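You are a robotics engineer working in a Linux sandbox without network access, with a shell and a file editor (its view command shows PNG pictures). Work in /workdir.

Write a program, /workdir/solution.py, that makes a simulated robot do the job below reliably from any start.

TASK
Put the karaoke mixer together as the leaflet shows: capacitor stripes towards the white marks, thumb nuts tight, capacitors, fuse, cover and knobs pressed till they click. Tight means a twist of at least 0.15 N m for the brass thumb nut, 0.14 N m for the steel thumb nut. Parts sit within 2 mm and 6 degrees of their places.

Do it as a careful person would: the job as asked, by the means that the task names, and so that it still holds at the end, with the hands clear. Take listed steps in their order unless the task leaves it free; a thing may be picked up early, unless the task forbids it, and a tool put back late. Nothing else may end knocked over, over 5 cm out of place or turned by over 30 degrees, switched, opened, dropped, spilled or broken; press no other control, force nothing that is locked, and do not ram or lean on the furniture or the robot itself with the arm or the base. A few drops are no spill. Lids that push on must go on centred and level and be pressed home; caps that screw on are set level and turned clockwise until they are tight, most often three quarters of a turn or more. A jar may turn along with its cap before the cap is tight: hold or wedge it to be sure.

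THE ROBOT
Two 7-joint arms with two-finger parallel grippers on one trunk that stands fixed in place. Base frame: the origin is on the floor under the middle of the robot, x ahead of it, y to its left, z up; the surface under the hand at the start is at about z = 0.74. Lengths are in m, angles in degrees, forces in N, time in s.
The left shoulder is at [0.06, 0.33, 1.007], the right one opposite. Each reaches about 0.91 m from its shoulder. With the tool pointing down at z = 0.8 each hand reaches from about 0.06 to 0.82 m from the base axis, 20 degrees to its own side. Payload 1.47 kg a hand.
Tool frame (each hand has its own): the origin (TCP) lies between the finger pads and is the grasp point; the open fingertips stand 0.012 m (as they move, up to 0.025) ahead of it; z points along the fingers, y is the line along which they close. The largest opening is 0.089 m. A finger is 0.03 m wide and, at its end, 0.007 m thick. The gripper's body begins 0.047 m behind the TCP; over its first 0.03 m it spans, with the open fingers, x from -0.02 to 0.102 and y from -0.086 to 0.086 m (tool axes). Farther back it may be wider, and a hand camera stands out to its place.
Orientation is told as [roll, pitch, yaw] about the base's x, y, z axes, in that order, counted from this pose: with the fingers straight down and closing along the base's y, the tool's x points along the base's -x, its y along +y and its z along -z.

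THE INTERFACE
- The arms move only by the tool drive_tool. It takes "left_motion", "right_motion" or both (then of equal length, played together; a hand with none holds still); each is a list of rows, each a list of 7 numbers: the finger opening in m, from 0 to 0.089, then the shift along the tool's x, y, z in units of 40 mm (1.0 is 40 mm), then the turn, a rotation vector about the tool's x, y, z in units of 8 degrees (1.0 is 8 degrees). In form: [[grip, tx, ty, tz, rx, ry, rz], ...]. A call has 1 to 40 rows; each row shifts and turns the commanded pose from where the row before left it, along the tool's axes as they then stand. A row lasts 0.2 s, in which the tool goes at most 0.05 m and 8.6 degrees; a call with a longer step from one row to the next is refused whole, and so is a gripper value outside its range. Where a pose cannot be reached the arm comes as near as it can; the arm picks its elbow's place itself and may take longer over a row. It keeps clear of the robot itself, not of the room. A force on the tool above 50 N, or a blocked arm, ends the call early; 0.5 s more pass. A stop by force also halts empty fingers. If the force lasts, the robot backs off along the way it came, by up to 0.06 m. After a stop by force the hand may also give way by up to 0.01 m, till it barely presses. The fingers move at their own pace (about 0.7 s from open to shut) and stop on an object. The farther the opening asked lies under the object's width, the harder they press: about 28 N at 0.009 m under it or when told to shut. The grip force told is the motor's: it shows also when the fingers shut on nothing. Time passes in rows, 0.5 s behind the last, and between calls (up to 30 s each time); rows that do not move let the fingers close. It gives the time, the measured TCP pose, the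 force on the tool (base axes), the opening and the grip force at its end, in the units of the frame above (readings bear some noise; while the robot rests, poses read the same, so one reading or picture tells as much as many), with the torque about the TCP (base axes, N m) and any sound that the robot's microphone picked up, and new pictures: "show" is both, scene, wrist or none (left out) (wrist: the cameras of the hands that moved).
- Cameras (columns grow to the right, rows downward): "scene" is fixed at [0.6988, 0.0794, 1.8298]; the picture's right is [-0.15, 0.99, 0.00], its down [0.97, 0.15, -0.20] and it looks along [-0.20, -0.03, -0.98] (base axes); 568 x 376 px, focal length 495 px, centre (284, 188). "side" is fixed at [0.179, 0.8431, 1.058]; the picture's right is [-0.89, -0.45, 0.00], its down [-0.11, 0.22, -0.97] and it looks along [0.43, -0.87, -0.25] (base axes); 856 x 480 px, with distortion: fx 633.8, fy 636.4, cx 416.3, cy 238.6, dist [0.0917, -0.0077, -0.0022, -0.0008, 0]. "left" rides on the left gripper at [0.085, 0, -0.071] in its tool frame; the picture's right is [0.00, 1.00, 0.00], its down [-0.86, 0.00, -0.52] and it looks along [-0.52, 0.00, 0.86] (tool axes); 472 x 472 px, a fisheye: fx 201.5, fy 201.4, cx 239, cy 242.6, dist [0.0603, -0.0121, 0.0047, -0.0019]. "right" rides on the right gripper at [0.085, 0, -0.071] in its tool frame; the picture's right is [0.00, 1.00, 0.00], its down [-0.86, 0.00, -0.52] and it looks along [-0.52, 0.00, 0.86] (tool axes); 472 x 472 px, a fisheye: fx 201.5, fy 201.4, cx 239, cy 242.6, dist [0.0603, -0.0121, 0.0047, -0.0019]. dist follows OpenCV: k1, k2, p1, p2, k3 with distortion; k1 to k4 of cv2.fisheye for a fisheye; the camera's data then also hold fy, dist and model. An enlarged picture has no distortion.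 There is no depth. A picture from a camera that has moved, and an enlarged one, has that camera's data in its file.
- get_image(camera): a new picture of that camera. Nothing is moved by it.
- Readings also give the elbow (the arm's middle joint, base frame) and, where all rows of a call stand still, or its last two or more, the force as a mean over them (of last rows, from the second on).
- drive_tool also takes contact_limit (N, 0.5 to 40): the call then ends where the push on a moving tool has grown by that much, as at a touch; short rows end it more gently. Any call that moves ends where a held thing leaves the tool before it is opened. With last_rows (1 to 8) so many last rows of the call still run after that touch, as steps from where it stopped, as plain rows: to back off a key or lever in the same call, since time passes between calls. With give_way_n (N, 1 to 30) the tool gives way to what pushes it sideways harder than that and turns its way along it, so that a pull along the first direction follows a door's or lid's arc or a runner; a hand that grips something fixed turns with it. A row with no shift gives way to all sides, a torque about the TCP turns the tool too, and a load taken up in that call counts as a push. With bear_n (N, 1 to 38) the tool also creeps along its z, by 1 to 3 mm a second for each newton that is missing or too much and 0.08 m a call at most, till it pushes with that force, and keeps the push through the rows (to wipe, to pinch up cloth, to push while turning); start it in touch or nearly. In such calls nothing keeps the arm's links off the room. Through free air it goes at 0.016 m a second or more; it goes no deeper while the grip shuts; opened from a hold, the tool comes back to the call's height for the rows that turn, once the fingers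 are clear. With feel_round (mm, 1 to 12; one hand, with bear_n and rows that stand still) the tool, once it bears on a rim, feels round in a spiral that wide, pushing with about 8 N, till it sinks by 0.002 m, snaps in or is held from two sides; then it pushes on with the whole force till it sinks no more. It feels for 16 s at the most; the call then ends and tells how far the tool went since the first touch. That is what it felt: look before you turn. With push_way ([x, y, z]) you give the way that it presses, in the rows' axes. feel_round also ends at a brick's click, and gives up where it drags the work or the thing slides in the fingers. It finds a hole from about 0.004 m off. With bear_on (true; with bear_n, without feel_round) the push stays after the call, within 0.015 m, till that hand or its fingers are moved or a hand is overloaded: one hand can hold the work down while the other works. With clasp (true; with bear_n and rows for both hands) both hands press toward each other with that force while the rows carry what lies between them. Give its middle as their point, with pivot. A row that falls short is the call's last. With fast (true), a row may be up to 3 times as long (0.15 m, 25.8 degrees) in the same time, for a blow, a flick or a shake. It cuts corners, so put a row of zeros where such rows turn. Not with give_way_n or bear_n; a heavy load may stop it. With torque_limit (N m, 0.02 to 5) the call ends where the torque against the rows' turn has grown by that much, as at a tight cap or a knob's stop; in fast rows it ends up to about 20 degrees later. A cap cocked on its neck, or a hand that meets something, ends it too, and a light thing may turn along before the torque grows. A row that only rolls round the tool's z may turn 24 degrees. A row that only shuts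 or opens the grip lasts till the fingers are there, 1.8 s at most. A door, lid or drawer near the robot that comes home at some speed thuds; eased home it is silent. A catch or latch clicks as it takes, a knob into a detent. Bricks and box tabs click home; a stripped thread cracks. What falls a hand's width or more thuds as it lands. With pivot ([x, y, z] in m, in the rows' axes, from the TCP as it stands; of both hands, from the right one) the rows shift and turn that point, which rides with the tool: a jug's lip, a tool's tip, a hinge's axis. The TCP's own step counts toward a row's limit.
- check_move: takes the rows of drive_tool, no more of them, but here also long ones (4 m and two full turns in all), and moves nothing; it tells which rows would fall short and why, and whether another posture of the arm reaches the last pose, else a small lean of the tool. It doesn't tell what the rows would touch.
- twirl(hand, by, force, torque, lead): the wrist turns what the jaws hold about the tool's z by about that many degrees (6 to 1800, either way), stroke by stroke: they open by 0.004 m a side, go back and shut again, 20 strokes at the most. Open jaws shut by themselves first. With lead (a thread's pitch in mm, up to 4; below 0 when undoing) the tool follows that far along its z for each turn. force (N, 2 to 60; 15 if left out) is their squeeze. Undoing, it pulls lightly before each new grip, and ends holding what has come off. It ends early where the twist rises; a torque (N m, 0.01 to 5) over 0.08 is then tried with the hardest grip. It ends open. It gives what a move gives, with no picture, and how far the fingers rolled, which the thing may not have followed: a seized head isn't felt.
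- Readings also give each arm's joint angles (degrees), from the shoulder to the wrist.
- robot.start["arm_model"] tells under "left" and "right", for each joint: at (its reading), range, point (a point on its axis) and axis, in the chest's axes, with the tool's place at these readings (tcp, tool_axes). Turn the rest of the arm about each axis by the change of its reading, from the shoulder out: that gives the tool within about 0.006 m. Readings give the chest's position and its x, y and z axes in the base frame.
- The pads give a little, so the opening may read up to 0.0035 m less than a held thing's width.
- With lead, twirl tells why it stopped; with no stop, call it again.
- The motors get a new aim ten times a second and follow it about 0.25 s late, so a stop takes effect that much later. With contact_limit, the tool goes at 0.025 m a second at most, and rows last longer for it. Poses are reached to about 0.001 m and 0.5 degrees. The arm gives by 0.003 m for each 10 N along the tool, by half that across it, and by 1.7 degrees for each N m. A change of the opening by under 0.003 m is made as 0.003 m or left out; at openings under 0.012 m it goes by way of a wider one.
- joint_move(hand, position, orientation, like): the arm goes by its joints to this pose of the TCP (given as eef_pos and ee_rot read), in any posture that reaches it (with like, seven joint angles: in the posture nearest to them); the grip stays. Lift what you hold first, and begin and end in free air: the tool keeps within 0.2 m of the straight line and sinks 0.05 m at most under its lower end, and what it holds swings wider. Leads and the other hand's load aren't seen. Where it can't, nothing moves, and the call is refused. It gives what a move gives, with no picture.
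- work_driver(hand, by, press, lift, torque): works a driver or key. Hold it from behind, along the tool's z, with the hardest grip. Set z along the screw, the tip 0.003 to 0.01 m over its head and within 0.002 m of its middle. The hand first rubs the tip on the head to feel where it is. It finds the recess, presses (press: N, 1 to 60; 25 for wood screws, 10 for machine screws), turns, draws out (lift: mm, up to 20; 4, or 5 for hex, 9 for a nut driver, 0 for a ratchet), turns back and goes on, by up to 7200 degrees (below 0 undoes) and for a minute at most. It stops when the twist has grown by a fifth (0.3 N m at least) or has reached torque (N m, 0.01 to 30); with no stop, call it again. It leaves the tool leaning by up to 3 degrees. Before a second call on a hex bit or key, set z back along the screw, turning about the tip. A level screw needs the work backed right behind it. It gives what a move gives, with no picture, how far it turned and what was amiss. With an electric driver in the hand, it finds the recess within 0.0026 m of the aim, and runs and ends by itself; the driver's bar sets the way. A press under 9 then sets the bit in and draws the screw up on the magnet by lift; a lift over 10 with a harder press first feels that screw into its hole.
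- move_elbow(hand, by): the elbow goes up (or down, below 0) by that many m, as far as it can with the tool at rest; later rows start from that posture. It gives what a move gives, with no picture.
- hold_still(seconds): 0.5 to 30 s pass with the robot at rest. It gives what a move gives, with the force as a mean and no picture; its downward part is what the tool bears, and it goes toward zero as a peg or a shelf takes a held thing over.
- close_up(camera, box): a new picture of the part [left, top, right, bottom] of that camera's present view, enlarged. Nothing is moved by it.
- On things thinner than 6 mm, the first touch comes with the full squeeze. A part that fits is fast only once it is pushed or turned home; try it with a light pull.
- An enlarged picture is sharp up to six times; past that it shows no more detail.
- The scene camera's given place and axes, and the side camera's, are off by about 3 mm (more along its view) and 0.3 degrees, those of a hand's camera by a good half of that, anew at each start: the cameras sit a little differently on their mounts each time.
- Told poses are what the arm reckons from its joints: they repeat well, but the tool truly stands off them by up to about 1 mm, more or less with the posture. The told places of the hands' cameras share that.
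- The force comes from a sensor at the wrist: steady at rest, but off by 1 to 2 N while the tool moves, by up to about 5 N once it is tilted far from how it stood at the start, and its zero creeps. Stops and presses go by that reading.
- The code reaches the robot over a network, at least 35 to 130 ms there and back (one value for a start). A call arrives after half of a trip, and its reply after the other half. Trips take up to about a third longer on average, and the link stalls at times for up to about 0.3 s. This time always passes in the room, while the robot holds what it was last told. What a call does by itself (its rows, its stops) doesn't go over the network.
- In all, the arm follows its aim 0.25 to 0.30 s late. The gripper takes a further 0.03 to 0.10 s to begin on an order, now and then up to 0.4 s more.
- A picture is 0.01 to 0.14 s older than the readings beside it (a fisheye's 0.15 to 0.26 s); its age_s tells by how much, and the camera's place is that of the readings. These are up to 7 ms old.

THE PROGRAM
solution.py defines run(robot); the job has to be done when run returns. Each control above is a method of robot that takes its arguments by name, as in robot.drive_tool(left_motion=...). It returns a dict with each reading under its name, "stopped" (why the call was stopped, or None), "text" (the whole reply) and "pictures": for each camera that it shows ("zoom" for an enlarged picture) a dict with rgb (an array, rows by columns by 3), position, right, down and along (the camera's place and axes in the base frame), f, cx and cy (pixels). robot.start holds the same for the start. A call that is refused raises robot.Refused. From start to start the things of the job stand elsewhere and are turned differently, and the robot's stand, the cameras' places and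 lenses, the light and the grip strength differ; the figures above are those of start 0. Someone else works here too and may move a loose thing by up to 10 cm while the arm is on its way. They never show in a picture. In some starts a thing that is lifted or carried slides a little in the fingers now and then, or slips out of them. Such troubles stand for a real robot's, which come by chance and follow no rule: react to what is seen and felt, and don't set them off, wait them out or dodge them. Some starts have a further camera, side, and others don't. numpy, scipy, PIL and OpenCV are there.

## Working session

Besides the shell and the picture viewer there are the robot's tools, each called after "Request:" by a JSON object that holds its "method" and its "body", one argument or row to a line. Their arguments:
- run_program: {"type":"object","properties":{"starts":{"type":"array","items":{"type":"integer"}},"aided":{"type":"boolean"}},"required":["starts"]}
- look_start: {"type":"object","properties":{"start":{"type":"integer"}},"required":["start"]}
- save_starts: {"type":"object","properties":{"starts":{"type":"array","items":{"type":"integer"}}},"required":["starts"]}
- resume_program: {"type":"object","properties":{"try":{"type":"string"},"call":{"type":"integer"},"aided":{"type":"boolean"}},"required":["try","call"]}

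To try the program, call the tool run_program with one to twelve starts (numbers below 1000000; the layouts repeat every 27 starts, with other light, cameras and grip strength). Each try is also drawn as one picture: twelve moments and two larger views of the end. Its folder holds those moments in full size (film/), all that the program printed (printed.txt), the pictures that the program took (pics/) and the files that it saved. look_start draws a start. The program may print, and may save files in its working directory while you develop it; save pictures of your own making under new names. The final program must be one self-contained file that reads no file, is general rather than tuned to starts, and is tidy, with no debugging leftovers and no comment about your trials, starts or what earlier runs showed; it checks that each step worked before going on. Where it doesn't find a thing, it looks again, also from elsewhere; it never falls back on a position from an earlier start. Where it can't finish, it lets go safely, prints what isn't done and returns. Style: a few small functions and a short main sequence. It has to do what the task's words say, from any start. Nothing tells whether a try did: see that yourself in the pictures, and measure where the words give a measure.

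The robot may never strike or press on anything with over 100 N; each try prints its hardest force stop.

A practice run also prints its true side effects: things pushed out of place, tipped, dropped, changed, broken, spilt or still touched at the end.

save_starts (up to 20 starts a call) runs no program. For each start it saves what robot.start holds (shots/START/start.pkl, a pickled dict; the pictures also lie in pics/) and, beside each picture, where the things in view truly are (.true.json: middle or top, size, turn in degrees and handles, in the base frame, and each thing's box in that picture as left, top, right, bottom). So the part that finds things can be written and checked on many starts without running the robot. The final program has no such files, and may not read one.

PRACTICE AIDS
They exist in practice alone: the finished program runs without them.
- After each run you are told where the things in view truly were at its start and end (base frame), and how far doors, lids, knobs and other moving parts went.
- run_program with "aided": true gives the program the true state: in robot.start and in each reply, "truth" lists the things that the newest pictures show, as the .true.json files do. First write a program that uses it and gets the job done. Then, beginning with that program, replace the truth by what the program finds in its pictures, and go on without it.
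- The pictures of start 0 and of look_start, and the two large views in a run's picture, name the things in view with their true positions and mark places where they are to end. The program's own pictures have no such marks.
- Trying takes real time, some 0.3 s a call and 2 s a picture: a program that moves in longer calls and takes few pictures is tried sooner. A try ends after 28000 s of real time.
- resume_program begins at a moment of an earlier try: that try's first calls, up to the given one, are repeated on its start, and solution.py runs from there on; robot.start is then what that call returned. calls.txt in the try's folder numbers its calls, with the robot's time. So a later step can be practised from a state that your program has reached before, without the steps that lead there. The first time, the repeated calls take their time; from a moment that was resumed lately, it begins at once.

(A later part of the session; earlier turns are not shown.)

```bash
cd /workdir && cat src/e_world.py src/f_plan.py
```

```text
# ---------------------------------------------------------------- the bench

MAP_CORNER, MAP_SIZE = np.array([150, -800]), np.array([1000, 1600])
PLAIN = 0.42  # the least agreement at which a thing counts as seen


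@dataclass(eq=False)
class Thing:
    kind: Kind
    pose: np.ndarray

    def body(self):
        return self.kind.solids, self.pose

    def region(self, margin=0):
        return apply(self.pose, corners(self.kind.solids) + margin * CUBE)

    def regions(self, margin):
        """What to take pictures of: a small thing as a whole, a long one by halves."""
        region = self.region(margin)
        return [(region + end.mean(0)) / 2 for end in (region[:4], region[4:])] if self.kind.solids[0].half[0] > 50 else [region]


def cells(points):
    x, y = (np.clip(points[..., axis] - MAP_CORNER[axis] + 0.5, 0, MAP_SIZE[axis] - 1).astype(int) for axis in (0, 1))
    return x, y


def relief(bodies):
    """A map of the heights of these bodies (solids, pose) over the bench, with a cell for each mm."""
    shapes = [apply(pose, rims(solid, 2)[:, :3] if solid.round else corners([solid])) for solids, pose in bodies for solid in solids]
    heights = np.zeros(MAP_SIZE, np.float32)
    for points in sorted(shapes, key=lambda points: points[:, 2].max()):
        cv2.fillConvexPoly(heights, cv2.convexHull(np.int32(points[:, 1::-1] - MAP_CORNER[::-1] + 0.5)), points[:, 2].max() - BENCH)
    return heights


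def rests(kind):
    """The ways in which a thing of this kind may rest on the bench."""
    if kind is LEAFLET:
        return [turn(z=-90) @ turn(x=75)]
    return [shift(z=kind.solids[0].half[0]) @ turn(y=90)] if kind is FUSE else [np.eye(4)]


class Bench:
    """The arms, and all that they know of the things before them."""

    def __init__(self, robot):
        self.arms = [Arm(robot, "left"), Arm(robot, "right")]
        self.things, self.backdrop, self.refuted = [], [], []
        self.clutter = np.zeros(MAP_SIZE, np.uint8)
        self.todo = list(STEPS)
        self.chassis = CHASSIS  # with all that has been fitted to it
        self.span = 375         # how far the kit spreads along the wall from the middle of its leaflet

    def known(self, kind):
        return [thing for thing in self.things if thing.kind is kind]

    @property
    def mixer(self):
        return self.known(self.chassis)[0]

    def tick_off(self):
        """Notes that the first step is done: its part belongs to the mixer from now on."""
        step, mixer = self.todo.pop(0), self.mixer
        solids = [solid._replace(middle=tuple(np.add(solid.middle, step.seat))) for solid in step.kind.solids]
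        self.chassis = mixer.kind = replace(self.chassis, solids=self.chassis.solids + solids)

    def bodies(self, but=None):
        return [thing.body() for thing in self.things if thing is not but and thing.kind is not LEAFLET] + self.backdrop

    def neighbours(self):
        """The room to leave for other leaflets: along the wall on the right, beyond the last part that lies there."""
        if not self.backdrop:
            return []
        (_, leaflet), (_, ground) = self.backdrop
        x, y, _ = apply(inverse(ground), [thing.pose[:3, 3] for thing in self.things]).T
        self.span = x[y > -50].max(initial=self.span)
        return [(SHEET, leaflet @ shift(self.span + middle)) for middle in (260, 680)]

    def missing(self):
        kinds = [self.chassis, LEAFLET] + [step.kind for step in self.todo]
        for thing in self.things + [arm.load for arm in self.arms if arm.load]:
            kinds.remove(thing.kind)
        return kinds

    def vacant(self, place):
        return in_sight(self.bodies(), place + 1500 * UP, np.array([[*place[:2], BENCH - 1]]))[0]

    def doubt(self, thing):
        """What speaks against a find: it lies far from the kit, or a close look has refuted it before."""
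        place = thing.pose[:3, 3]
        refuted = sum(each.kind is thing.kind and length(each.pose[:3, 3] - place) < 15 for each in self.refuted)
        return 0.15 * refuted + max(0, abs(place[1]) - 450) / 1000

    def find(self, kinds, views):
        """Notes the missing things of these kinds that the views show, the surest first."""
        found = [(score, Thing(kind, pose)) for kind in dict.fromkeys(self.missing()) if kind in kinds
                 for rest in rests(kind) for score, pose in search(kind, rest, views, self.vacant)]
        for score, thing in sorted(((score - self.doubt(thing), thing) for score, thing in found), key=lambda each: -each[0]):
            if score > PLAIN and thing.kind in self.missing() and self.vacant(thing.region().mean(0)):
                log("found", thing.kind.name, round(score, 2), thing.pose[:3, 3], round(bearing(thing.pose[:, 1]) - 90))
                self.things.append(thing)
                bodies = [thing.body()]
                if thing.kind is LEAFLET:
                    bodies = self.backdrop = [(SHEET, thing.pose), (ROOM, thing.pose @ turn(x=-75))]
                for view in views:
                    view.block(bodies)

    def find_clutter(self, views):
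        """Notes where the views show something other than the bare bench and the known things."""
        places = grid(750, 4) + (640, 0, BENCH)
        seen, bare = np.zeros((2, len(places)), bool)
        for view in views:
            shown = np.flatnonzero(view.inside(view.project(places)))
            shown = shown[view.unblocked(places[shown])]
            columns, rows = view.project(places[shown]).astype(int).T
            contrast = cv2.morphologyEx(np.log(view.rgb[..., 1] + 10), cv2.MORPH_GRADIENT, np.ones((5, 5)))
            seen[shown] = True
            bare[shown] |= ((contrast < 0.13) & (view.likeness("pale") > 0.5))[rows, columns]
        self.clutter[:] = 0
        self.clutter[cells(places[seen & ~bare])] = 1
        known = cv2.dilate(relief(self.bodies()), np.ones((19, 19))) > 0
        self.clutter = cv2.dilate(self.clutter * ~known, np.ones((11, 11)))


class Terrain:
    """The obstacles on the bench, with ever wider margins around them."""

    def __init__(self, bench, but=None):
        self.heights, self.clutter = relief(bench.bodies(but) + bench.neighbours()), bench.clutter
        self.margins = [(cv2.dilate(self.heights, cv2.getStructuringElement(cv2.MORPH_ELLIPSE, (size, size))), cost)
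                        for size, cost in ((1, 12), (5, 6), (11, 2), (23, 0.6))]

    def has_room(self, kind, poses):
        """At which of these poses a thing of this kind stays clear of all others."""
        low, high = corners(kind.solids)[[0, -1]]
        points = np.mgrid[low[0]:high[0]:30j, low[1]:high[1]:15j, low[2]:high[2]:2j].reshape(3, -1).T
        taken = (self.margins[1][0] > 1) | (self.clutter > 0)
        return np.array([not taken[cells(apply(pose, points))].any() for pose in poses])

    def clash(self, poses, points):
        """A cost that grows as these points of a hand or a part near an obstacle, for each of its poses."""
        places = np.float32(points) @ np.float32(poses[:, :3, :3]).swapaxes(1, 2) + np.float32(poses[:, None, :3, 3] - BENCH * UP)
        where, heights = cells(places), places[..., 2]
        costs = sum(cost * np.sqrt(np.maximum(tops[where] - heights, 0).max(1)) for tops, cost in self.margins)
        return costs + 2 * np.sqrt((self.clutter[where] * (heights < 35)).sum(1))


# ---------------------------------------------------------------- getting about

CRUISE = BENCH + 60  # nothing on the bench stands as high


def raised(pose, points):
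    return shift(z=max(0, CRUISE - apply(pose, points)[:, 2].min())) @ pose


def lift(arm):
    if apply(arm.pose, arm.bulk())[:, 2].min() < CRUISE - 3:
        arm.move(raised(arm.pose, arm.bulk()), step=15)


def travel(bench, arm, goal):
    """Parks the other arm, then goes up, across and down to the goal, round whatever stands in the way."""
    def route(limit):
        bends = [shift(x=min(0, limit - end[0, 3])) @ end for end in (arm.pose, goal)]
        return np.array([raised(pose, points) for pose in arm.path([*bends, goal], 25 if arm.load else 40)])

    other = bench.arms[arm.side > 0]
    if goal is not arm.home and not near(other.pose, other.home, 20, 20):
        travel(bench, other, other.home)
    lift(arm)
    arm.raise_elbow()
    points, terrain = arm.bulk(), Terrain(bench)
    routes = [route(limit) for limit in range(950, 400, -60)]
    arm.move(*min(routes, key=lambda poses: (terrain.clash(poses, points) + arm.strain(poses) / 10 + 0.5).sum())[1:], goal)


def overlook(bench, x, y, regions):
    """Views of these regions from high above this place on the bench, by an empty hand, best that on its side."""
    arm = min(bench.arms, key=lambda arm: (bool(arm.load), -arm.side * y))
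    arm.opening = 89
    travel(bench, arm, tool_pose((min(x, 640), y + 135 * arm.side, 1060), 90 * arm.side, (-15 * arm.side, 0, 0)))
    return arm.look(regions, bench.bodies())


def survey(bench, x):
    """Looks over the whole bench, along a line at this x, for all that is missing."""
    views = []
    for y in (425, 250, 75, -425, -250, -75):
        views += overlook(bench, x, y, [(middle, y, BENCH) + CUBE * (165, 165, 0) for middle in (535, 785)])
    bench.find([bench.chassis], views)
    if bench.things and not bench.backdrop:
        bench.find([FACE_PLATE, COVER], views)
        bench.find([LEAFLET], views)
        for arm, own in zip(bench.arms[::-1], (views[6:], views[:6])) if bench.backdrop else ():
            adjust_camera(bench, arm, own)
    if bench.backdrop:
        bench.find([FACE_PLATE, COVER, BOARD, TRANSFORMER], views)
        bench.find(bench.missing(), views)
        bench.find_clutter(views)


def look_for(bench, kind):
    """A thing of this kind; if none is known, looks over the bench, and once more from elsewhere."""
    for x in (640, 520, None):
        if bench.known(kind):
            return bench.known(kind)[-1]
        if x:
            survey(bench, x)
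    raise Setback(f"no {kind.name} is to be seen")


def look_around(bench, thing):
    """Looks for a thing of this kind all round this one's place."""
    views = overlook(bench, *thing.pose[:2, 3], [region.mean(0) + CUBE * (135, 135, 0) for region in thing.regions(40)])
    bench.find([thing.kind], views)


def recheck(bench, thing):
    """Forgets a thing that is no longer seen at its place, and looks for it anew."""
    bench.things.remove(thing)
    bench.refuted.append(thing)
    look_around(bench, thing)


def adjust_camera(bench, arm, earlier):
    """Finds how the arm's camera sits on its mount, and corrects its earlier views."""
    views = []
    way = (bench.mixer.pose[:3, 3] - (40, 0, 0) - arm.shoulder)[:2]
    for roll, height in ((50, 850), (110, 940), (170, 850)):
        place = arm.shoulder[:2] + way * min(1, 670 / length(way))
        travel(bench, arm, tool_pose((*place, height), bearing(way) + roll * arm.side))
        views += arm.look([bench.mixer.region()], bench.bodies(bench.mixer))
    arm.correction, bench.mixer.pose = calibrate(bench.mixer.pose, views)
    log("calibrated", arm.name, arm.correction[:3, 3], turn_of(arm.correction), bench.mixer.pose[:3, 3], [agreement(CHASSIS.solids, "green", bench.mixer.pose, [v])[0].round(2) for v in views])
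    for view in earlier:
        view.correct(arm.correction)
```

```bash
cd /workdir && cat src/g_grasp.py
```

```text
# ---------------------------------------------------------------- choosing a grasp

Grasp = namedtuple("Grasp", "tool width approach opening cost")  # the tool's poses are in the part's frame
Plan = namedtuple("Plan", "cost arm grasp goal direct")
NO_PLAN = Plan(np.inf, None, None, None, False)
PITCHES = (0, -1, 1, -4, 4, -8, 8, -15, 15, -22, 22, -30, 30, 40, 48, 56, 60, 64)
RELAY = 22  # the cost of setting a part down on the way


def upright(pose):
    return pose[2, 2] > 0.7


def pinches(part):
    """The ways in which the fingers can close on a part: a level frame at the grip point, and the width along its y."""
    kind, pose = part.kind, part.pose
    if upright(pose):
        base = shift(*apply(pose, kind.grip)) @ turn(z=bearing(pose[:, 0]))
        ways = [(base @ turn(z=yaw), kind.spans[yaw % 180 == 0]) for yaw in range(0, 360, 90 if kind.symmetry else 15)]
    else:
        base = shift(*apply(pose, 15 * UP)[:2], part.region()[:, 2].min() + 0.2) @ turn(z=bearing(pose[:, 2]))
        top = corners(kind.solids)[-1, 2]
        ways = [(base @ turn(z=yaw), kind.spans[int(abs(pose[2, 0]) > 0.7)]) for yaw in (0, 180)]
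        ways += [(base @ shift(top / 2 - 15) @ turn(z=yaw), top) for yaw in (90, 270)]
    return [(inverse(pose) @ frame, width) for frame, width in ways if width]


def stances(part, width, rough):
    """How the hand may come down on a part: (skew, shift aside, shift up, opening).

    Askew it reaches farther and keeps off what stands close behind, but only wide parts then stay true in the grip."""
    yield 0, 0, 0, width + 9
    if width > 50:
        for way, skew, aside in product((-1, 1), range(0, 25 if rough else 13, 4), (0, 6, 12)):
            opening = min((width + 9 + 2 * aside) / np.cos(np.radians(skew)), 89)
            rise = fingertip(width) - fingertip(opening) + opening / 2 * np.radians(skew)
            if rise + width / 2 * np.radians(skew) < part.kind.grip[2] + 9:
                yield way * skew, way * aside, min(0, 10 - rise), opening
    elif rough and part.kind.symmetry and upright(part.pose):
        for skew in (-20, -14, -8, 8, 14, 20):
            opening = width + 9 + 0.5 * abs(skew)
            yield skew, 0, opening / 2 * abs(np.radians(skew)), opening


def grasps(part, rough=False):
    """The ways to take a part, with the lowest corner of the fingers a little past its grip point."""
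    for level, width in pinches(part):
        for (skew, aside, up, opening), pitch in product(stances(part, width, rough), PITCHES):
            past = 5 if abs(pitch) == 1 else 1.5 / max(np.tan(np.radians(abs(pitch))), 0.1)
            tool = shift(np.sign(pitch) * past) @ turn(y=pitch) @ shift(-15 * np.sign(pitch), 0, fingertip(width)) @ DOWN
            held, approach = shift(z=up) @ turn(x=-0.7 * skew), shift(0, aside, up) @ turn(x=-skew)
            cost = 0.2 * abs(aside) + 0.6 * abs(skew) + 4 * (abs(pitch) == 1)
            yield Grasp(level @ held @ tool, width, level @ approach @ tool, round(opening), cost)


def plans(bench, terrain, part, ways, goals, lean):
    """For each goal the cheapest plan that brings the part there by one of these grasps, with so much lean at most."""
    best = [NO_PLAN] * len(goals)
    for grasp in ways if len(goals) else ():
        pick, places = (part.pose @ grasp.approach)[None], goals @ grasp.tool
        leans = np.degrees(np.arccos(np.clip(-places[:, 2, 2], -1, 1)))
        arms = [arm for arm in bench.arms if leans.min() < lean + 2 and arm.strain(pick) < 100]
        start = grasp.cost + terrain.clash(pick, skin(grasp.opening)) if arms else np.inf
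        if start < 100:
            common = start + terrain.clash(places, skin(round(grasp.width) + 7)) + 0.2 * leans
            for arm in arms:
                change = np.tanh(length(turn_of(inverse(arm.pose) @ pick[0])) / 30)
                costs = common + arm.strain(pick) + arm.strain(places) + change
                best = [Plan(cost, arm, grasp, goal, False) if cost < old.cost else old for cost, goal, old in zip(costs, goals, best)]
    return sorted((plan for plan in best if plan.arm), key=lambda plan: plan.cost)


def cheapest(some):
    return min(some, key=lambda plan: plan.cost, default=NO_PLAN)


def seat_plan(bench, terrain, part, step):
    seats = np.array([bench.mixer.pose @ shift(*step.seat) @ turn(z=360 * k / step.turns) for k in range(step.turns)])
    return cheapest(plans(bench, terrain, part, grasps(part), seats, step.lean))._replace(direct=True)


def free_poses(terrain, part):
    """Poses at which the part could be set down on the bare bench, within easy reach."""
    room = cv2.distanceTransform(np.uint8(terrain.heights + terrain.clutter == 0), cv2.DIST_L2, 3)
    spots = np.array(sorted(grid(440, 35), key=length)) + (520, 0, BENCH)
    rest = rests(part.kind)[0]
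    poses = np.array([shift(*spot) @ turn(z=yaw) @ rest for spot in spots[room[cells(spots)] > 38] for yaw in range(0, 360, 30)])
    return poses[terrain.has_room(part.kind, poses)][:120] if len(poses) else poses


def choose(bench, part, step):
    """A plan that brings the part to its seat, or else to a place from which that is easy."""
    terrain = Terrain(bench, part)
    best = seat_plan(bench, terrain, part, step)
    goals = free_poses(terrain, part) if best.cost > RELAY + 5 else []
    for plan in plans(bench, terrain, part, grasps(part, rough=True), goals, 65):
        if RELAY + plan.cost + 5 < best.cost:
            onward = seat_plan(bench, terrain, Thing(part.kind, plan.goal), step)
            best = cheapest([best, plan._replace(cost=RELAY + plan.cost + onward.cost)])
    if best.cost > 100:
        raise Setback("no hand can get at it")
    log("plan", best.arm.name, round(best.cost, 1), "direct" if best.direct else best.goal[:3, 3], "yaw", round(yaw_of(part.pose @ best.grasp.tool)), round(yaw_of(best.goal @ best.grasp.tool)), "lean", lean_of(part.pose @ best.grasp.approach)[:2], best.grasp.opening)
    return best


def pull_plan(bench):
    """A plan that draws the chassis to where an upright hand reaches all studs; None if it does so now."""
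    def strain(pose):
        studs = [apply(pose, step.seat) + 30 * UP for step in STEPS if step.torque]
        return sum(min(arm.strain(tool_pose(stud, 180)) for arm in bench.arms) for stud in studs)

    mixer, terrain, rim = bench.mixer, Terrain(bench, bench.mixer), rims(CHASSIS.solids[0], 4)[:, :3]
    goals = np.array([shift(*way) @ mixer.pose @ turn(z=yaw) for way in grid(42, 7) for yaw in (-8, 0, 8)])
    goals = goals[terrain.has_room(CHASSIS, goals) & [strain(goal) + RELAY < strain(mixer.pose) for goal in goals]]
    best = cheapest(plan._replace(cost=plan.cost + strain(plan.goal) + terrain.clash(plan.goal[None], rim)[0])
                    for plan in plans(bench, terrain, mixer, grasps(mixer), goals, 30))
    return best if best.cost < 100 else None
```

```bash
cd /workdir && cat src/h_steps.py
```

```text
# ---------------------------------------------------------------- handling the parts

def inspect(bench, arm, thing):
    """Measures a thing from close by. If it is not there, looks around for it."""
    score, pose = sharpen(thing.kind, thing.pose, arm.look(thing.regions(14), bench.bodies(thing)), 3, 5)
    log("inspect", thing.kind.name, round(score, 2), (pose - thing.pose)[:3, 3], turn_of(pose @ inverse(thing.pose))[2].round(1))
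    if score < PLAIN:
        recheck(bench, thing)
        raise Setback(f"the {thing.kind.name} is not where it was seen")
    thing.pose = pose


def hover(bench, part, planner):
    """Brings a hand over a part and measures it from there; gives the plan that the planner then has for it."""
    plan = planner()
    for _ in range(3):
        arm, before = plan.arm, part.pose @ plan.grasp.approach
        arm.opening = max(plan.grasp.opening, 66)
        travel(bench, arm, shift(z=CRUISE - BENCH - part.kind.grip[2] / 2) @ before)
        inspect(bench, arm, part)
        plan = planner() or plan
        if plan.arm is arm and near(before, part.pose @ plan.grasp.approach, 9, 12):
            return plan
    raise Setback("its place stays unclear")


def grip(arm, part, grasp):
    """Goes down round a part and closes the fingers on it; gives the part's pose in the tool's frame."""
    pick = part.pose @ grasp.approach
    depth = part.region()[:, 2].max() - apply(pick, skin(grasp.opening))[:, 2].min()
    arm.opening = grasp.opening
    arm.move(shift(z=min(depth, 25) + 4) @ pick, step=12)
    arm.follow(shift(z=0 if upright(part.pose) else -2.5) @ pick, contact_limit=4)
    log("at pick", (inverse(pick) @ arm.pose)[:3, 3])
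    if (arm.pose - pick)[2, 3] > 2.5:
        raise Setback("the fingers met something on the way down")
    arm.set_fingers(grasp.width - 11)
    log("gripped", round(arm.width, 1), grasp.width)
    if not -4 < arm.width - grasp.width < 2 + 0.13 * grasp.width:
        raise Setback("the fingers did not close on it")
    arm.level = inverse(arm.pose) @ tool_pose(apply(arm.pose, 20 * UP), yaw_of(arm.pose))
    return shift(*(inverse(arm.pose) @ pick)[:3, 3] * (1, 0, 1)) @ inverse(grasp.tool)


def let_go(arm):
    arm.load = None
    arm.set_fingers(arm.width + 8)
    lift(arm)


def lower(arm, goal):
    """Goes slowly down to a little under the goal, or to a touch."""
    arm.follow(shift(z=-2) @ goal, step=3, contact_limit=4)
    log("lowered", (arm.pose - goal)[:3, 3])


def push(arm, force, **options):
    """Bears down with this force and eases off again. A hard push aims a little inwards, as the arm gives outwards."""
    inwards = (arm.shoulder - arm.pose[:3, 3]) * (1, 1, 0)
    way = (((0.2 if force > 10 else 0) * inwards / length(inwards) - UP) @ arm.pose[:3, :3]).tolist()
    log("before", arm.pose[:3, 3], REC.last[arm.name + "_force"])
    arm.drive([STILL] * 10, bear_n=force, push_way=way, **options)
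    log("bore", force, options, arm.pose[:3, 3], REC.last[arm.name + "_force"])
    arm.drive([STILL] * 4, bear_n=1, push_way=way)
    log("eased", arm.pose[:3, 3], REC.last[arm.name + "_force"])


def set_down(bench, arm, goal):
    """Puts the part in the fingers on the bench."""
    place = goal @ inverse(arm.load.pose)
    travel(bench, arm, shift(z=35) @ place)
    lower(arm, shift(z=-10) @ place)
    bench.things.append(Thing(arm.load.kind, goal))
    let_go(arm)


def fetch(bench, step):
    """Lifts the part for a step in a grip that suits its seat; gives the arm, and the seat on the mixer."""
    for _ in range(4):
        part = look_for(bench, step.kind)
        plan = hover(bench, part, lambda: choose(bench, part, step))
        plan.arm.load = Thing(part.kind, grip(plan.arm, part, plan.grasp))
        bench.things.remove(part)
        lift(plan.arm)
        if plan.direct:
            return plan.arm, inverse(bench.mixer.pose) @ plan.goal
        set_down(bench, plan.arm, plan.goal)
    raise Setback("no grip on it suits its seat")


def free_hands(bench):
    """Looks for a part that has fallen, sets down one that is still held, and lifts the hands clear."""
    for arm in bench.arms:
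        if arm.load and not arm.holds():
            lost, arm.load = Thing(arm.load.kind, arm.pose @ arm.load.pose), None
            look_around(bench, lost)
        elif arm.load:
            terrain = Terrain(bench)
            goals = free_poses(terrain, arm.load)
            places = goals @ inverse(arm.load.pose)
            set_down(bench, arm, goals[(arm.strain(places) + terrain.clash(places, skin(round(arm.width) + 7))).argmin()])
        elif arm.pose[2, 3] < CRUISE + 10:
            let_go(arm)


# ---------------------------------------------------------------- fitting the parts

def measure_load(arm, views):
    """Measures how the part sits in the fingers: a long one in full, a small one along the bench that it stood on."""
    kind, guess, frame = arm.load.kind, arm.pose @ arm.load.pose, arm.pose @ arm.level
    if len(views) > 1:
        pose = fit(kind.solids, guess, views, (3, 1, 2, 3, 3, 0.3), frame, (4, 3, 3, *REACHES))
    else:
        pose = slide(kind, guess, views, frame, (3, 0.001, 0.02, 0.001, 0.05, 0.001))[1]
    log("in hand", 0, (inverse(frame) @ (pose - guess))[:3, 3], turn_of(inverse(arm.pose) @ pose @ inverse(arm.load.pose)), agreement(kind.solids, kind.mark, pose, views)[0].round(2), round(arm.width, 1))
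    if len(views) == 1 and length((pose - guess)[:3, 3]) > 3.5:
        raise Setback("it has slid in the fingers")
    arm.load.pose = inverse(arm.pose) @ pose


def measure_mixer(bench, views, part):
    """The pose of the mixer as these views show it, with this part before it."""
    mixer, views = bench.mixer, [view.behind([part.body()]) for view in views]
    score, pose = sharpen(replace(mixer.kind, mark=None), mixer.pose, views, 5, 5)
    log("mixer", round(score, 2), (pose - mixer.pose)[:3, 3], turn_of(pose @ inverse(mixer.pose))[2].round(1))
    if score < PLAIN - 0.1:
        recheck(bench, mixer)
        raise Setback("the mixer is not where it was seen")
    mixer.pose = pose
    return fit(mixer.kind.solids, pose, views, (3, 3, 2, 0.01, 0.01, 2))


def line_up(bench, arm, step, seat):
    """Measures the part in the fingers and the mixer, and brings one just over the other.

    Gives the tool's pose for the part at home. A wide part is first held aside, as it would hide the mixer."""
    gap = step.entry - step.seat[2]
    aside = -90 if step.kind.spans[1] > 50 else 0
    travel(bench, arm, shift(aside, 0, gap + 8) @ bench.mixer.pose @ seat @ inverse(arm.load.pose))
    views = arm.look([*Thing(step.kind, arm.pose @ arm.load.pose).regions(12), bench.mixer.region()], bench.bodies(bench.mixer))
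    measure_load(arm, views[:-1])
    goal = measure_mixer(bench, views, Thing(step.kind, arm.pose @ arm.load.pose)) @ seat @ inverse(arm.load.pose)
    arm.move(shift(z=gap + 8) @ goal, shift(z=gap + 2) @ goal, step=5)
    return goal


def sink(arm, step, goal):
    """Brings the part in the fingers down into its seat, with a push and by feeling round if it needs that."""
    def is_in():
        return arm.clicks or (arm.pose - goal)[2, 3] < (8.5 if step.torque else 1.8)

    arm.clicks = 0
    lower(arm, goal)
    for options in ({}, {}, {"feel_round": 3}):
        if not is_in():
            push(arm, step.force or 8, **options)
        if not is_in():
            lower(arm, shift(z=(goal - arm.pose)[2, 3]) @ arm.pose)
    log("SUNK", arm.clicks, (arm.pose - goal)[:3, 3])
    if not is_in():
        raise Setback("it does not go into its seat")
    if step.force and not arm.clicks:
        push(arm, step.force)


def screw(arm, step, goal):
    """Turns a thumb nut down until the twist reaches the step's torque."""
    arm.load = None
    for _ in range(6):
        reply = arm.read(arm.robot.twirl(hand=arm.name, by=720, force=15, torque=step.torque, lead=0.6))
        log("twirled", (arm.pose - goal)[:3, 3], yaw_of(arm.pose).round(), yaw_of(goal).round(), arm.roll, arm.width)
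        if "rose to the torque" in reply["text"]:
            return
        arm.opening = step.kind.spans[0] + 9
        arm.move(shift(z=1.5) @ goal)
    raise Setback("it does not get tight")


def press_top(bench, arm, step, seat):
    """Presses on the top of a part at its seat, with shut fingers, until it clicks."""
    top, yaw = apply(bench.mixer.pose @ seat, corners(step.kind.solids)[-1] * UP), yaw_of(arm.pose)
    arm.opening = 0
    travel(bench, arm, tool_pose(top + 38 * UP, yaw))
    lower(arm, tool_pose(top + 24 * UP, yaw))
    push(arm, 34)
    log("top press", arm.clicks, arm.pose[2, 3] - top[2] - 24)
    lift(arm)
    if not arm.clicks:
        raise Setback("it does not click")


def is_seated(bench, arm, step, seat):
    """Whether a picture from where the hand is shows the part at its seat."""
    kind, part = step.kind, Thing(step.kind, bench.mixer.pose @ seat)
    views = arm.look([*part.regions(14), bench.mixer.region()], bench.bodies(bench.mixer))
    home = measure_mixer(bench, views, part) @ seat
    score, pose = slide(kind, home, views[:-1], home, (0.1, 0.1, 3, 0.1, 0.1, 1 if kind.symmetry else 0.001))
    log("CHECK", kind.name, 0, (inverse(home) @ pose)[:3, 3], turn_of(inverse(home) @ pose), score.round(2))
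    return score > PLAIN - 0.1 and near(pose, home, 3.5, 8)


def confirm(bench, arm, step, seat):
    """Makes sure that the part is at its seat; looks a second time from another side if in doubt."""
    arm.opening = 66
    for swing in (0, 70 if arm.roll < 180 else -70):
        arm.move(shift(z=10) @ (tool_pose(arm.pose[:3, 3], yaw_of(arm.pose) + swing) if swing else arm.pose))
        if is_seated(bench, arm, step, seat):
            return
    raise Setback("it is not to be seen at its seat")


def install(bench):
    """Fetches the part for the next step, seats it and checks that it is home."""
    step = bench.todo[0]
    log("=====", step.kind.name, save(bench))
    look_for(bench, bench.chassis)
    arm, seat = fetch(bench, step)
    goal = line_up(bench, arm, step, seat)
    sink(arm, step, goal)
    if step.torque:
        screw(arm, step, goal)
    let_go(arm)
    if step.force and not arm.clicks:
        press_top(bench, arm, step, seat)
    confirm(bench, arm, step, seat)
    bench.tick_off()


def prepare(bench):
    """Looks over the bench, and draws the chassis nearer by its middle rib if its studs are too far off."""
    look_for(bench, LEAFLET)
    look_for(bench, CHASSIS)
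    log("missing", [k.name for k in bench.missing()], save(bench))
    if pull_plan(bench):
        plan = hover(bench, bench.mixer, lambda: pull_plan(bench))
        log("pull", (plan.goal - bench.mixer.pose)[:3, 3], plan.cost)
        plan.arm.follow(plan.goal @ inverse(grip(plan.arm, bench.mixer, plan.grasp)), contact_limit=15)
        bench.mixer.pose = plan.goal
        let_go(plan.arm)
        inspect(bench, plan.arm, bench.mixer)


def park(bench):
    for arm in sorted(bench.arms, key=lambda arm: arm.pose[2, 3]):
        travel(bench, arm, arm.home)


def attempt(robot, bench, action):
    """Does the action with free hands, and tries again after a setback; tells whether it worked."""
    for _ in range(7):
        try:
            free_hands(bench)
            action(bench)
            return True
        except (Setback, robot.Refused) as setback:
            reason = setback
            log("SETBACK", setback)
            for arm in bench.arms:
                arm.shunned.append(arm.aim)
    print("Cannot go on:", reason)
    return False


def run(robot):
    bench = Bench(robot)
    going = attempt(robot, bench, prepare)
    while going and bench.todo:
        going = attempt(robot, bench, install)
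    attempt(robot, bench, park)
    log("END", len(bench.todo))
    print("Not done: " + ", ".join(step.kind.name for step in bench.todo) if bench.todo else "The mixer is put together.")
```

```bash
cd /workdir && cat dev/off.py && cat dev/build.sh dev/final.sh dev/sub.py dev/resume.py dev/sec.sh dev/sum.sh dev/pics.py dev/calls.py && ls runs | tail -30
```

```text
import pickle,glob,sys,time
def src():
    return ''.join(open(f).read() for f in sorted(glob.glob('/workdir/src/*.py')))
exec(src())
np.set_printoptions(precision=2,suppress=True,linewidth=170)
def recs(run):
    f=open(glob.glob(f'/workdir/runs/{run}*/rec.pkl')[0] if not run.endswith('.pkl') else run,'rb');out=[]
    while 1:
        try: out.append(pickle.load(f))
        except (EOFError,pickle.UnpicklingError): return out
def mont(ims,cols,sc=1,out='/workdir/pics/m.png'):
    h=max(i.shape[0] for i in ims);w=max(i.shape[1] for i in ims)
    ims=[np.pad(i,((0,h-i.shape[0]),(0,w-i.shape[1]),(0,0))) for i in ims]
    ims=[cv2.resize(i,None,fx=sc,fy=sc,interpolation=cv2.INTER_AREA) for i in ims]
    while len(ims)%cols: ims.append(ims[0]*0)
    cv2.imwrite(out,np.vstack([np.hstack(ims[i:i+cols]) for i in range(0,len(ims),cols)]))
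def bgr(rgb): return np.ascontiguousarray(np.clip(rgb,0,255)[...,::-1].astype(np.uint8))
def draw(v,bodies,im=None,col=(0,0,255),sp=1.5):
    im=bgr(v.rgb) if im is None else im
    for S,T in bodies:
        for u in v.project(apply(T,outline(S,apply(inverse(T),v.eye),sp)[0])): cv2.circle(im,tuple((u*16).astype(int)),11,col,-1,cv2.LINE_AA,4)
    return im
def ray(pic,u,v):
    T=camera_pose(pic);return T[:3,3],T[:3,:3]@[(u-pic['cx'])/pic['f'],(v-pic['cy'])/pic['f'],1]
def onz(pic,u,v,z=740):
    e,d=ray(pic,u,v);return e+d*(z-e[2])/d[2]
class Fake:
    def __init__(s,R): s.R=R;s.start=R[0][2]
    def close_up(s,**k): return s.q.pop(0)
def survey_views(run):
    R=recs(run);f=Fake(R);out=[];extra=[]
    for n in('left','right'):
        a=Arm(f,n);L=[]
        for name,k,r in R[1:]:
            if name=='drive_tool': a.read(r)
            if name=='close_up' and k['camera']==n: L.append((r,a.pose.copy()))
        vs=[View(r['pictures']['zoom'],a.correction,[(hand(a.width),p)]) for r,p in L];out+=vs[-6:-2];extra.append((a,vs[:-6],vs[-2:]))
    T={}
    for r in R:
        for t in r[2].get('truth') or []: T[t['name'],tuple(t['centre'])]=t
    return out,list(T.values()),extra
def true_of(kind,T): return [t for t in T if t['name'].endswith(kind.name)]
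def cal(vs,T,ex,far=False):
    t=true_of(CHASSIS,T)[0];C=shift(*np.multiply(t['centre'][:2],1e3),740)@turn(z=t['yaw']);out=[]
    for i,(a,v,_) in enumerate(ex):
        X,C2=calibrate(C,v);out.append(np.r_[X[:3,3],turn_of(X),C2[:2,3]-C[:2,3],turn_of(C2@inverse(C))[2],[agreement(CHASSIS.solids,'green',C2,[u])[0] for u in v]])
        for u in vs[4*i:4*i+4]:u.correct(X)
    return out
def log(*a):
    if VERBOSE: print(*a)
VERBOSE=0
KINDS={k.name:k for k in list(globals().values()) if isinstance(k,Kind)}
def bench_from(state,start=None):
    start=start or pickle.load(open('/workdir/shots/0/start.pkl','rb'))
    b=Bench(Fake([('start',{},start)]));b.things=[Thing(KINDS[n],p) for n,p in state[0]];b.clutter=state[1]
    L=[t for t in b.things if t.kind is LEAFLET][0];b.backdrop=[(SHEET,L.pose),(ROOM,L.pose@turn(x=-75))]
    for a in b.arms:a.pose=a.home.copy();a.roll=a.roll_at(a.pose)
    return b
def mapim(b):
    h=relief(b.bodies());im=cv2.applyColorMap(np.uint8(np.clip(h*4+30*(h>0),0,255)),cv2.COLORMAP_VIRIDIS);im[b.clutter>0]=(0,0,255);return im[150:850,100:1500][::-1,::-1].copy()
import functools,os
RR=functools.cache(recs)
def state(run,n):
    d=glob.glob(f'/workdir/runs/{run}*')[0];fs=[f for f in sorted(glob.glob(d+'/state*.pkl'))];fs=[f for f in fs if int(f[-8:-4])<=n] or fs[:1]
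    return pickle.load(open(fs[-1],'rb'))
def arm_at(run,n,name=None):
    R=RR(run);name=name or R[n][1]['camera'];a=Arm(Fake(R),name)
    a.read([r for _,_,r in R[:n+1] if name+'_eef_pos' in r][-1]);a.correction=state(run,n)[2][name=='right'];return a
def view_at(run,n):
    a=arm_at(run,n);return View(RR(run)[n][2]['pictures']['zoom'],a.correction,[(hand(a.width),a.pose)])
def pic(run,n):
    im=bgr(RR(run)[n][2]['pictures']['zoom']['rgb']);cv2.putText(im,f'{run[-3:]}:{n}',(2,16),0,.6,(0,255,255),1);return im
def mixer_at(run,n,views,fitted=()):
    P=state(run,n)[0][0][1];K=replace(CHASSIS,solids=CHASSIS.solids+[x._replace(middle=tuple(np.add(x.middle,st.seat))) for st in fitted for x in st.kind.solids])
    q,P=sharpen(K,P,views,5,2);return K,P,fit(K.solids,P,views,(3,3,2,.01,.01,2))
def zoomed(v,bodies,c,half,size=378):
    u=v.project(c);k=size/(2*half/v.pixel_size(c));w=copy(v);M=np.array([[k,0,size/2-k*u[0]],[0,k,size/2-k*u[1]]])
    w.rgb=cv2.warpAffine(v.rgb,M,(size,size),flags=cv2.INTER_CUBIC);w.matrix=v.matrix@np.vstack([M,[0,0,1]]).T
    return draw(w,bodies,bgr(255*(np.clip(w.rgb,0,255)/255)**.6),sp=1.2)
import re
def events(run,key):
    "(call number, step name, line) of the log lines that begin with key"
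    k=None
    for l in open(glob.glob(f'/workdir/runs/{run}*/log.txt')[0]):
        if '=====' in l:k=l.split('=====')[1].strip()
        if l.startswith('[') and l.split('] ',1)[1].startswith(key): yield int(l[1:].split()[0]),k,l.split('] ',1)[1].strip()
def runs(*ps): return [d.split('/')[-1] for p in ps for d in sorted(glob.glob(f'/workdir/runs/{p}*'))]
def bench_at(run,n):
    st=state(run,n);b=bench_from(st)
    while len(b.todo)>st[3]:b.tick_off()
    return b
def truth_at(run,n,name):
    for _,_,r in RR(run)[n::-1]:
        T=[t for t in r.get('truth') or [] if name in t['name']]
        if T:return T
RR=functools.lru_cache(2)(recs)
cd /workdir; cat src/*.py dev/rec.py > solution.py
cat >> solution.py <<'X'
_run=run
def run(robot):
    try: _run(Rec(robot))
    except Exception:
        import traceback;traceback.print_exc(file=sys.stdout)
X
[ -n "$1" ] && cat $1 >> solution.py; python3 -m py_compile solution.py
cd /workdir; cat src/*.py | grep -v '^ *log(' > solution.py; python3 -m py_compile solution.py && grep -n 'REC\|log(\|save(' solution.py | grep -v 'np.log'; wc -l solution.py
def sub(f,a,b):
    import glob
    f=glob.glob('/workdir/src/'+f+'*')[0];s=open(f).read();assert s.count(a)==1,(f,a,s.count(a));open(f,'w').write(s.replace(a,b))
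def put(f,name,text):
    "replace the top-level def/class (or method, if text is indented) of that name"
    import glob,re
    f=glob.glob('/workdir/src/'+f+'*')[0];s=open(f).read();ind=' '*(len(text)-len(text.lstrip(' ')))
    m=re.search(rf'^{ind}(def|class) {name}\b.*\n(({ind} .*)?\n)*',s,re.M);assert m,name
    tail=m.group(0)[len(m.group(0).rstrip('\n')):]
    open(f,'w').write(s[:m.start()]+(text.rstrip('\n')+tail if text.strip() else '')+s[m.end():])
import glob
def resumed(robot,run,n,done=0):
    "a Bench as it was at the step start at or before call n of that run; done: further steps finished since"
    d=f'/workdir/runs/{run}';first=pickle.load(open(d+'/rec.pkl','rb'))[2]
    robot.start=first
    REC.f.seek(0);REC.f.truncate();pickle.dump(('start',{},robot.start),REC.f)
    st=pickle.load(open([f for f in sorted(glob.glob(d+'/state*.pkl')) if int(f[-8:-4])<=n][-1],'rb'))
    K={k.name:k for k in list(globals().values()) if isinstance(k,Kind)}
    b=Bench(robot);b.things=[Thing(K[n],p) for n,p in st[0]];b.clutter=st[1]
    L=b.known(LEAFLET)[0];b.backdrop=[(SHEET,L.pose),(ROOM,L.pose@turn(x=-75))]
    for a,c in zip(b.arms,st[2]):a.correction=c;a.read(robot.hold_still(seconds=0.5));a.opening=round(a.width)
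    while len(b.todo)>st[3]:b.tick_off()
    for _ in range(done):b.things.remove(b.known(b.todo[0].kind)[-1]);b.tick_off()
    save(b);return b
# sec.sh run "section" [filter-out]
for d in /workdir/runs/$1; do echo "## ${d##*start}"; awk -v k="===== $2" '/=====/{p=index($0,k)} p' $d/log.txt | grep -v "${3:-@@@}" | sed 's/  */ /g; s/\[ /[/g; s/ \]/]/g; s/-0\. /0 /g; s/\. / /g; s/\.\]/]/g; s/^\[\([0-9]*\) [0-9]*\]/\1/' | cut -c1-150; done
for d in /workdir/runs/$1*; do echo "## ${d##*start}"; grep -h "SETBACK\|END\|top press\|missing \['\|Error\|Cannot\|thud\|crack\|pull\|force\b" $d/log.txt | cut -c1-110; done
exec(open('/workdir/dev/off.py').read())
ims=[pic(f'{sys.argv[1]}_start{a.split(":")[0]}',int(n)) for a in sys.argv[4:] for n in a.split(':')[1].split(',')]
mont(ims,int(sys.argv[2]),float(sys.argv[3]))
exec(open('/workdir/dev/off.py').read())
R=recs(sys.argv[1]);a,b=int(sys.argv[2]),int(sys.argv[3])
for i,(n,k,r) in list(enumerate(R))[a:b+1]:
    if n in('close_up','hold_still'):continue
    h=k.get('hand') or ('left' if 'left_motion' in k else 'right');m=k.get(h+'_motion',[[0]*7])
    print(i,n[:5],h[0],len(m),round(m[0][0]*1e3),{x:y for x,y in k.items() if 'motion' not in x and x not in('push_way','hand')} or '',r['time_s'],np.multiply(r[h+'_eef_pos'],1e3),r[h+'_ee_rot'],round(r[h+'_gripper_width']*1e3,1),r[h+'_finger_force'],*([np.int32(r[h+'_joint angles'])] if 'j' in sys.argv[4:] else [r[h+'_force']]))
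017_start121
017_start122
017_start123
017_start124
017_start125
017_start126
017_start128
017_start130
018_start131
018_start132
018_start133
018_start134
018_start135
018_start136
018_start137
018_start138
019_start132
020_start132
021_start140
021_start142
021_start143
021_start144
021_start147
021_start148
021_start149
021_start152
021_start153
021_start154
021_start156
021_start157
```

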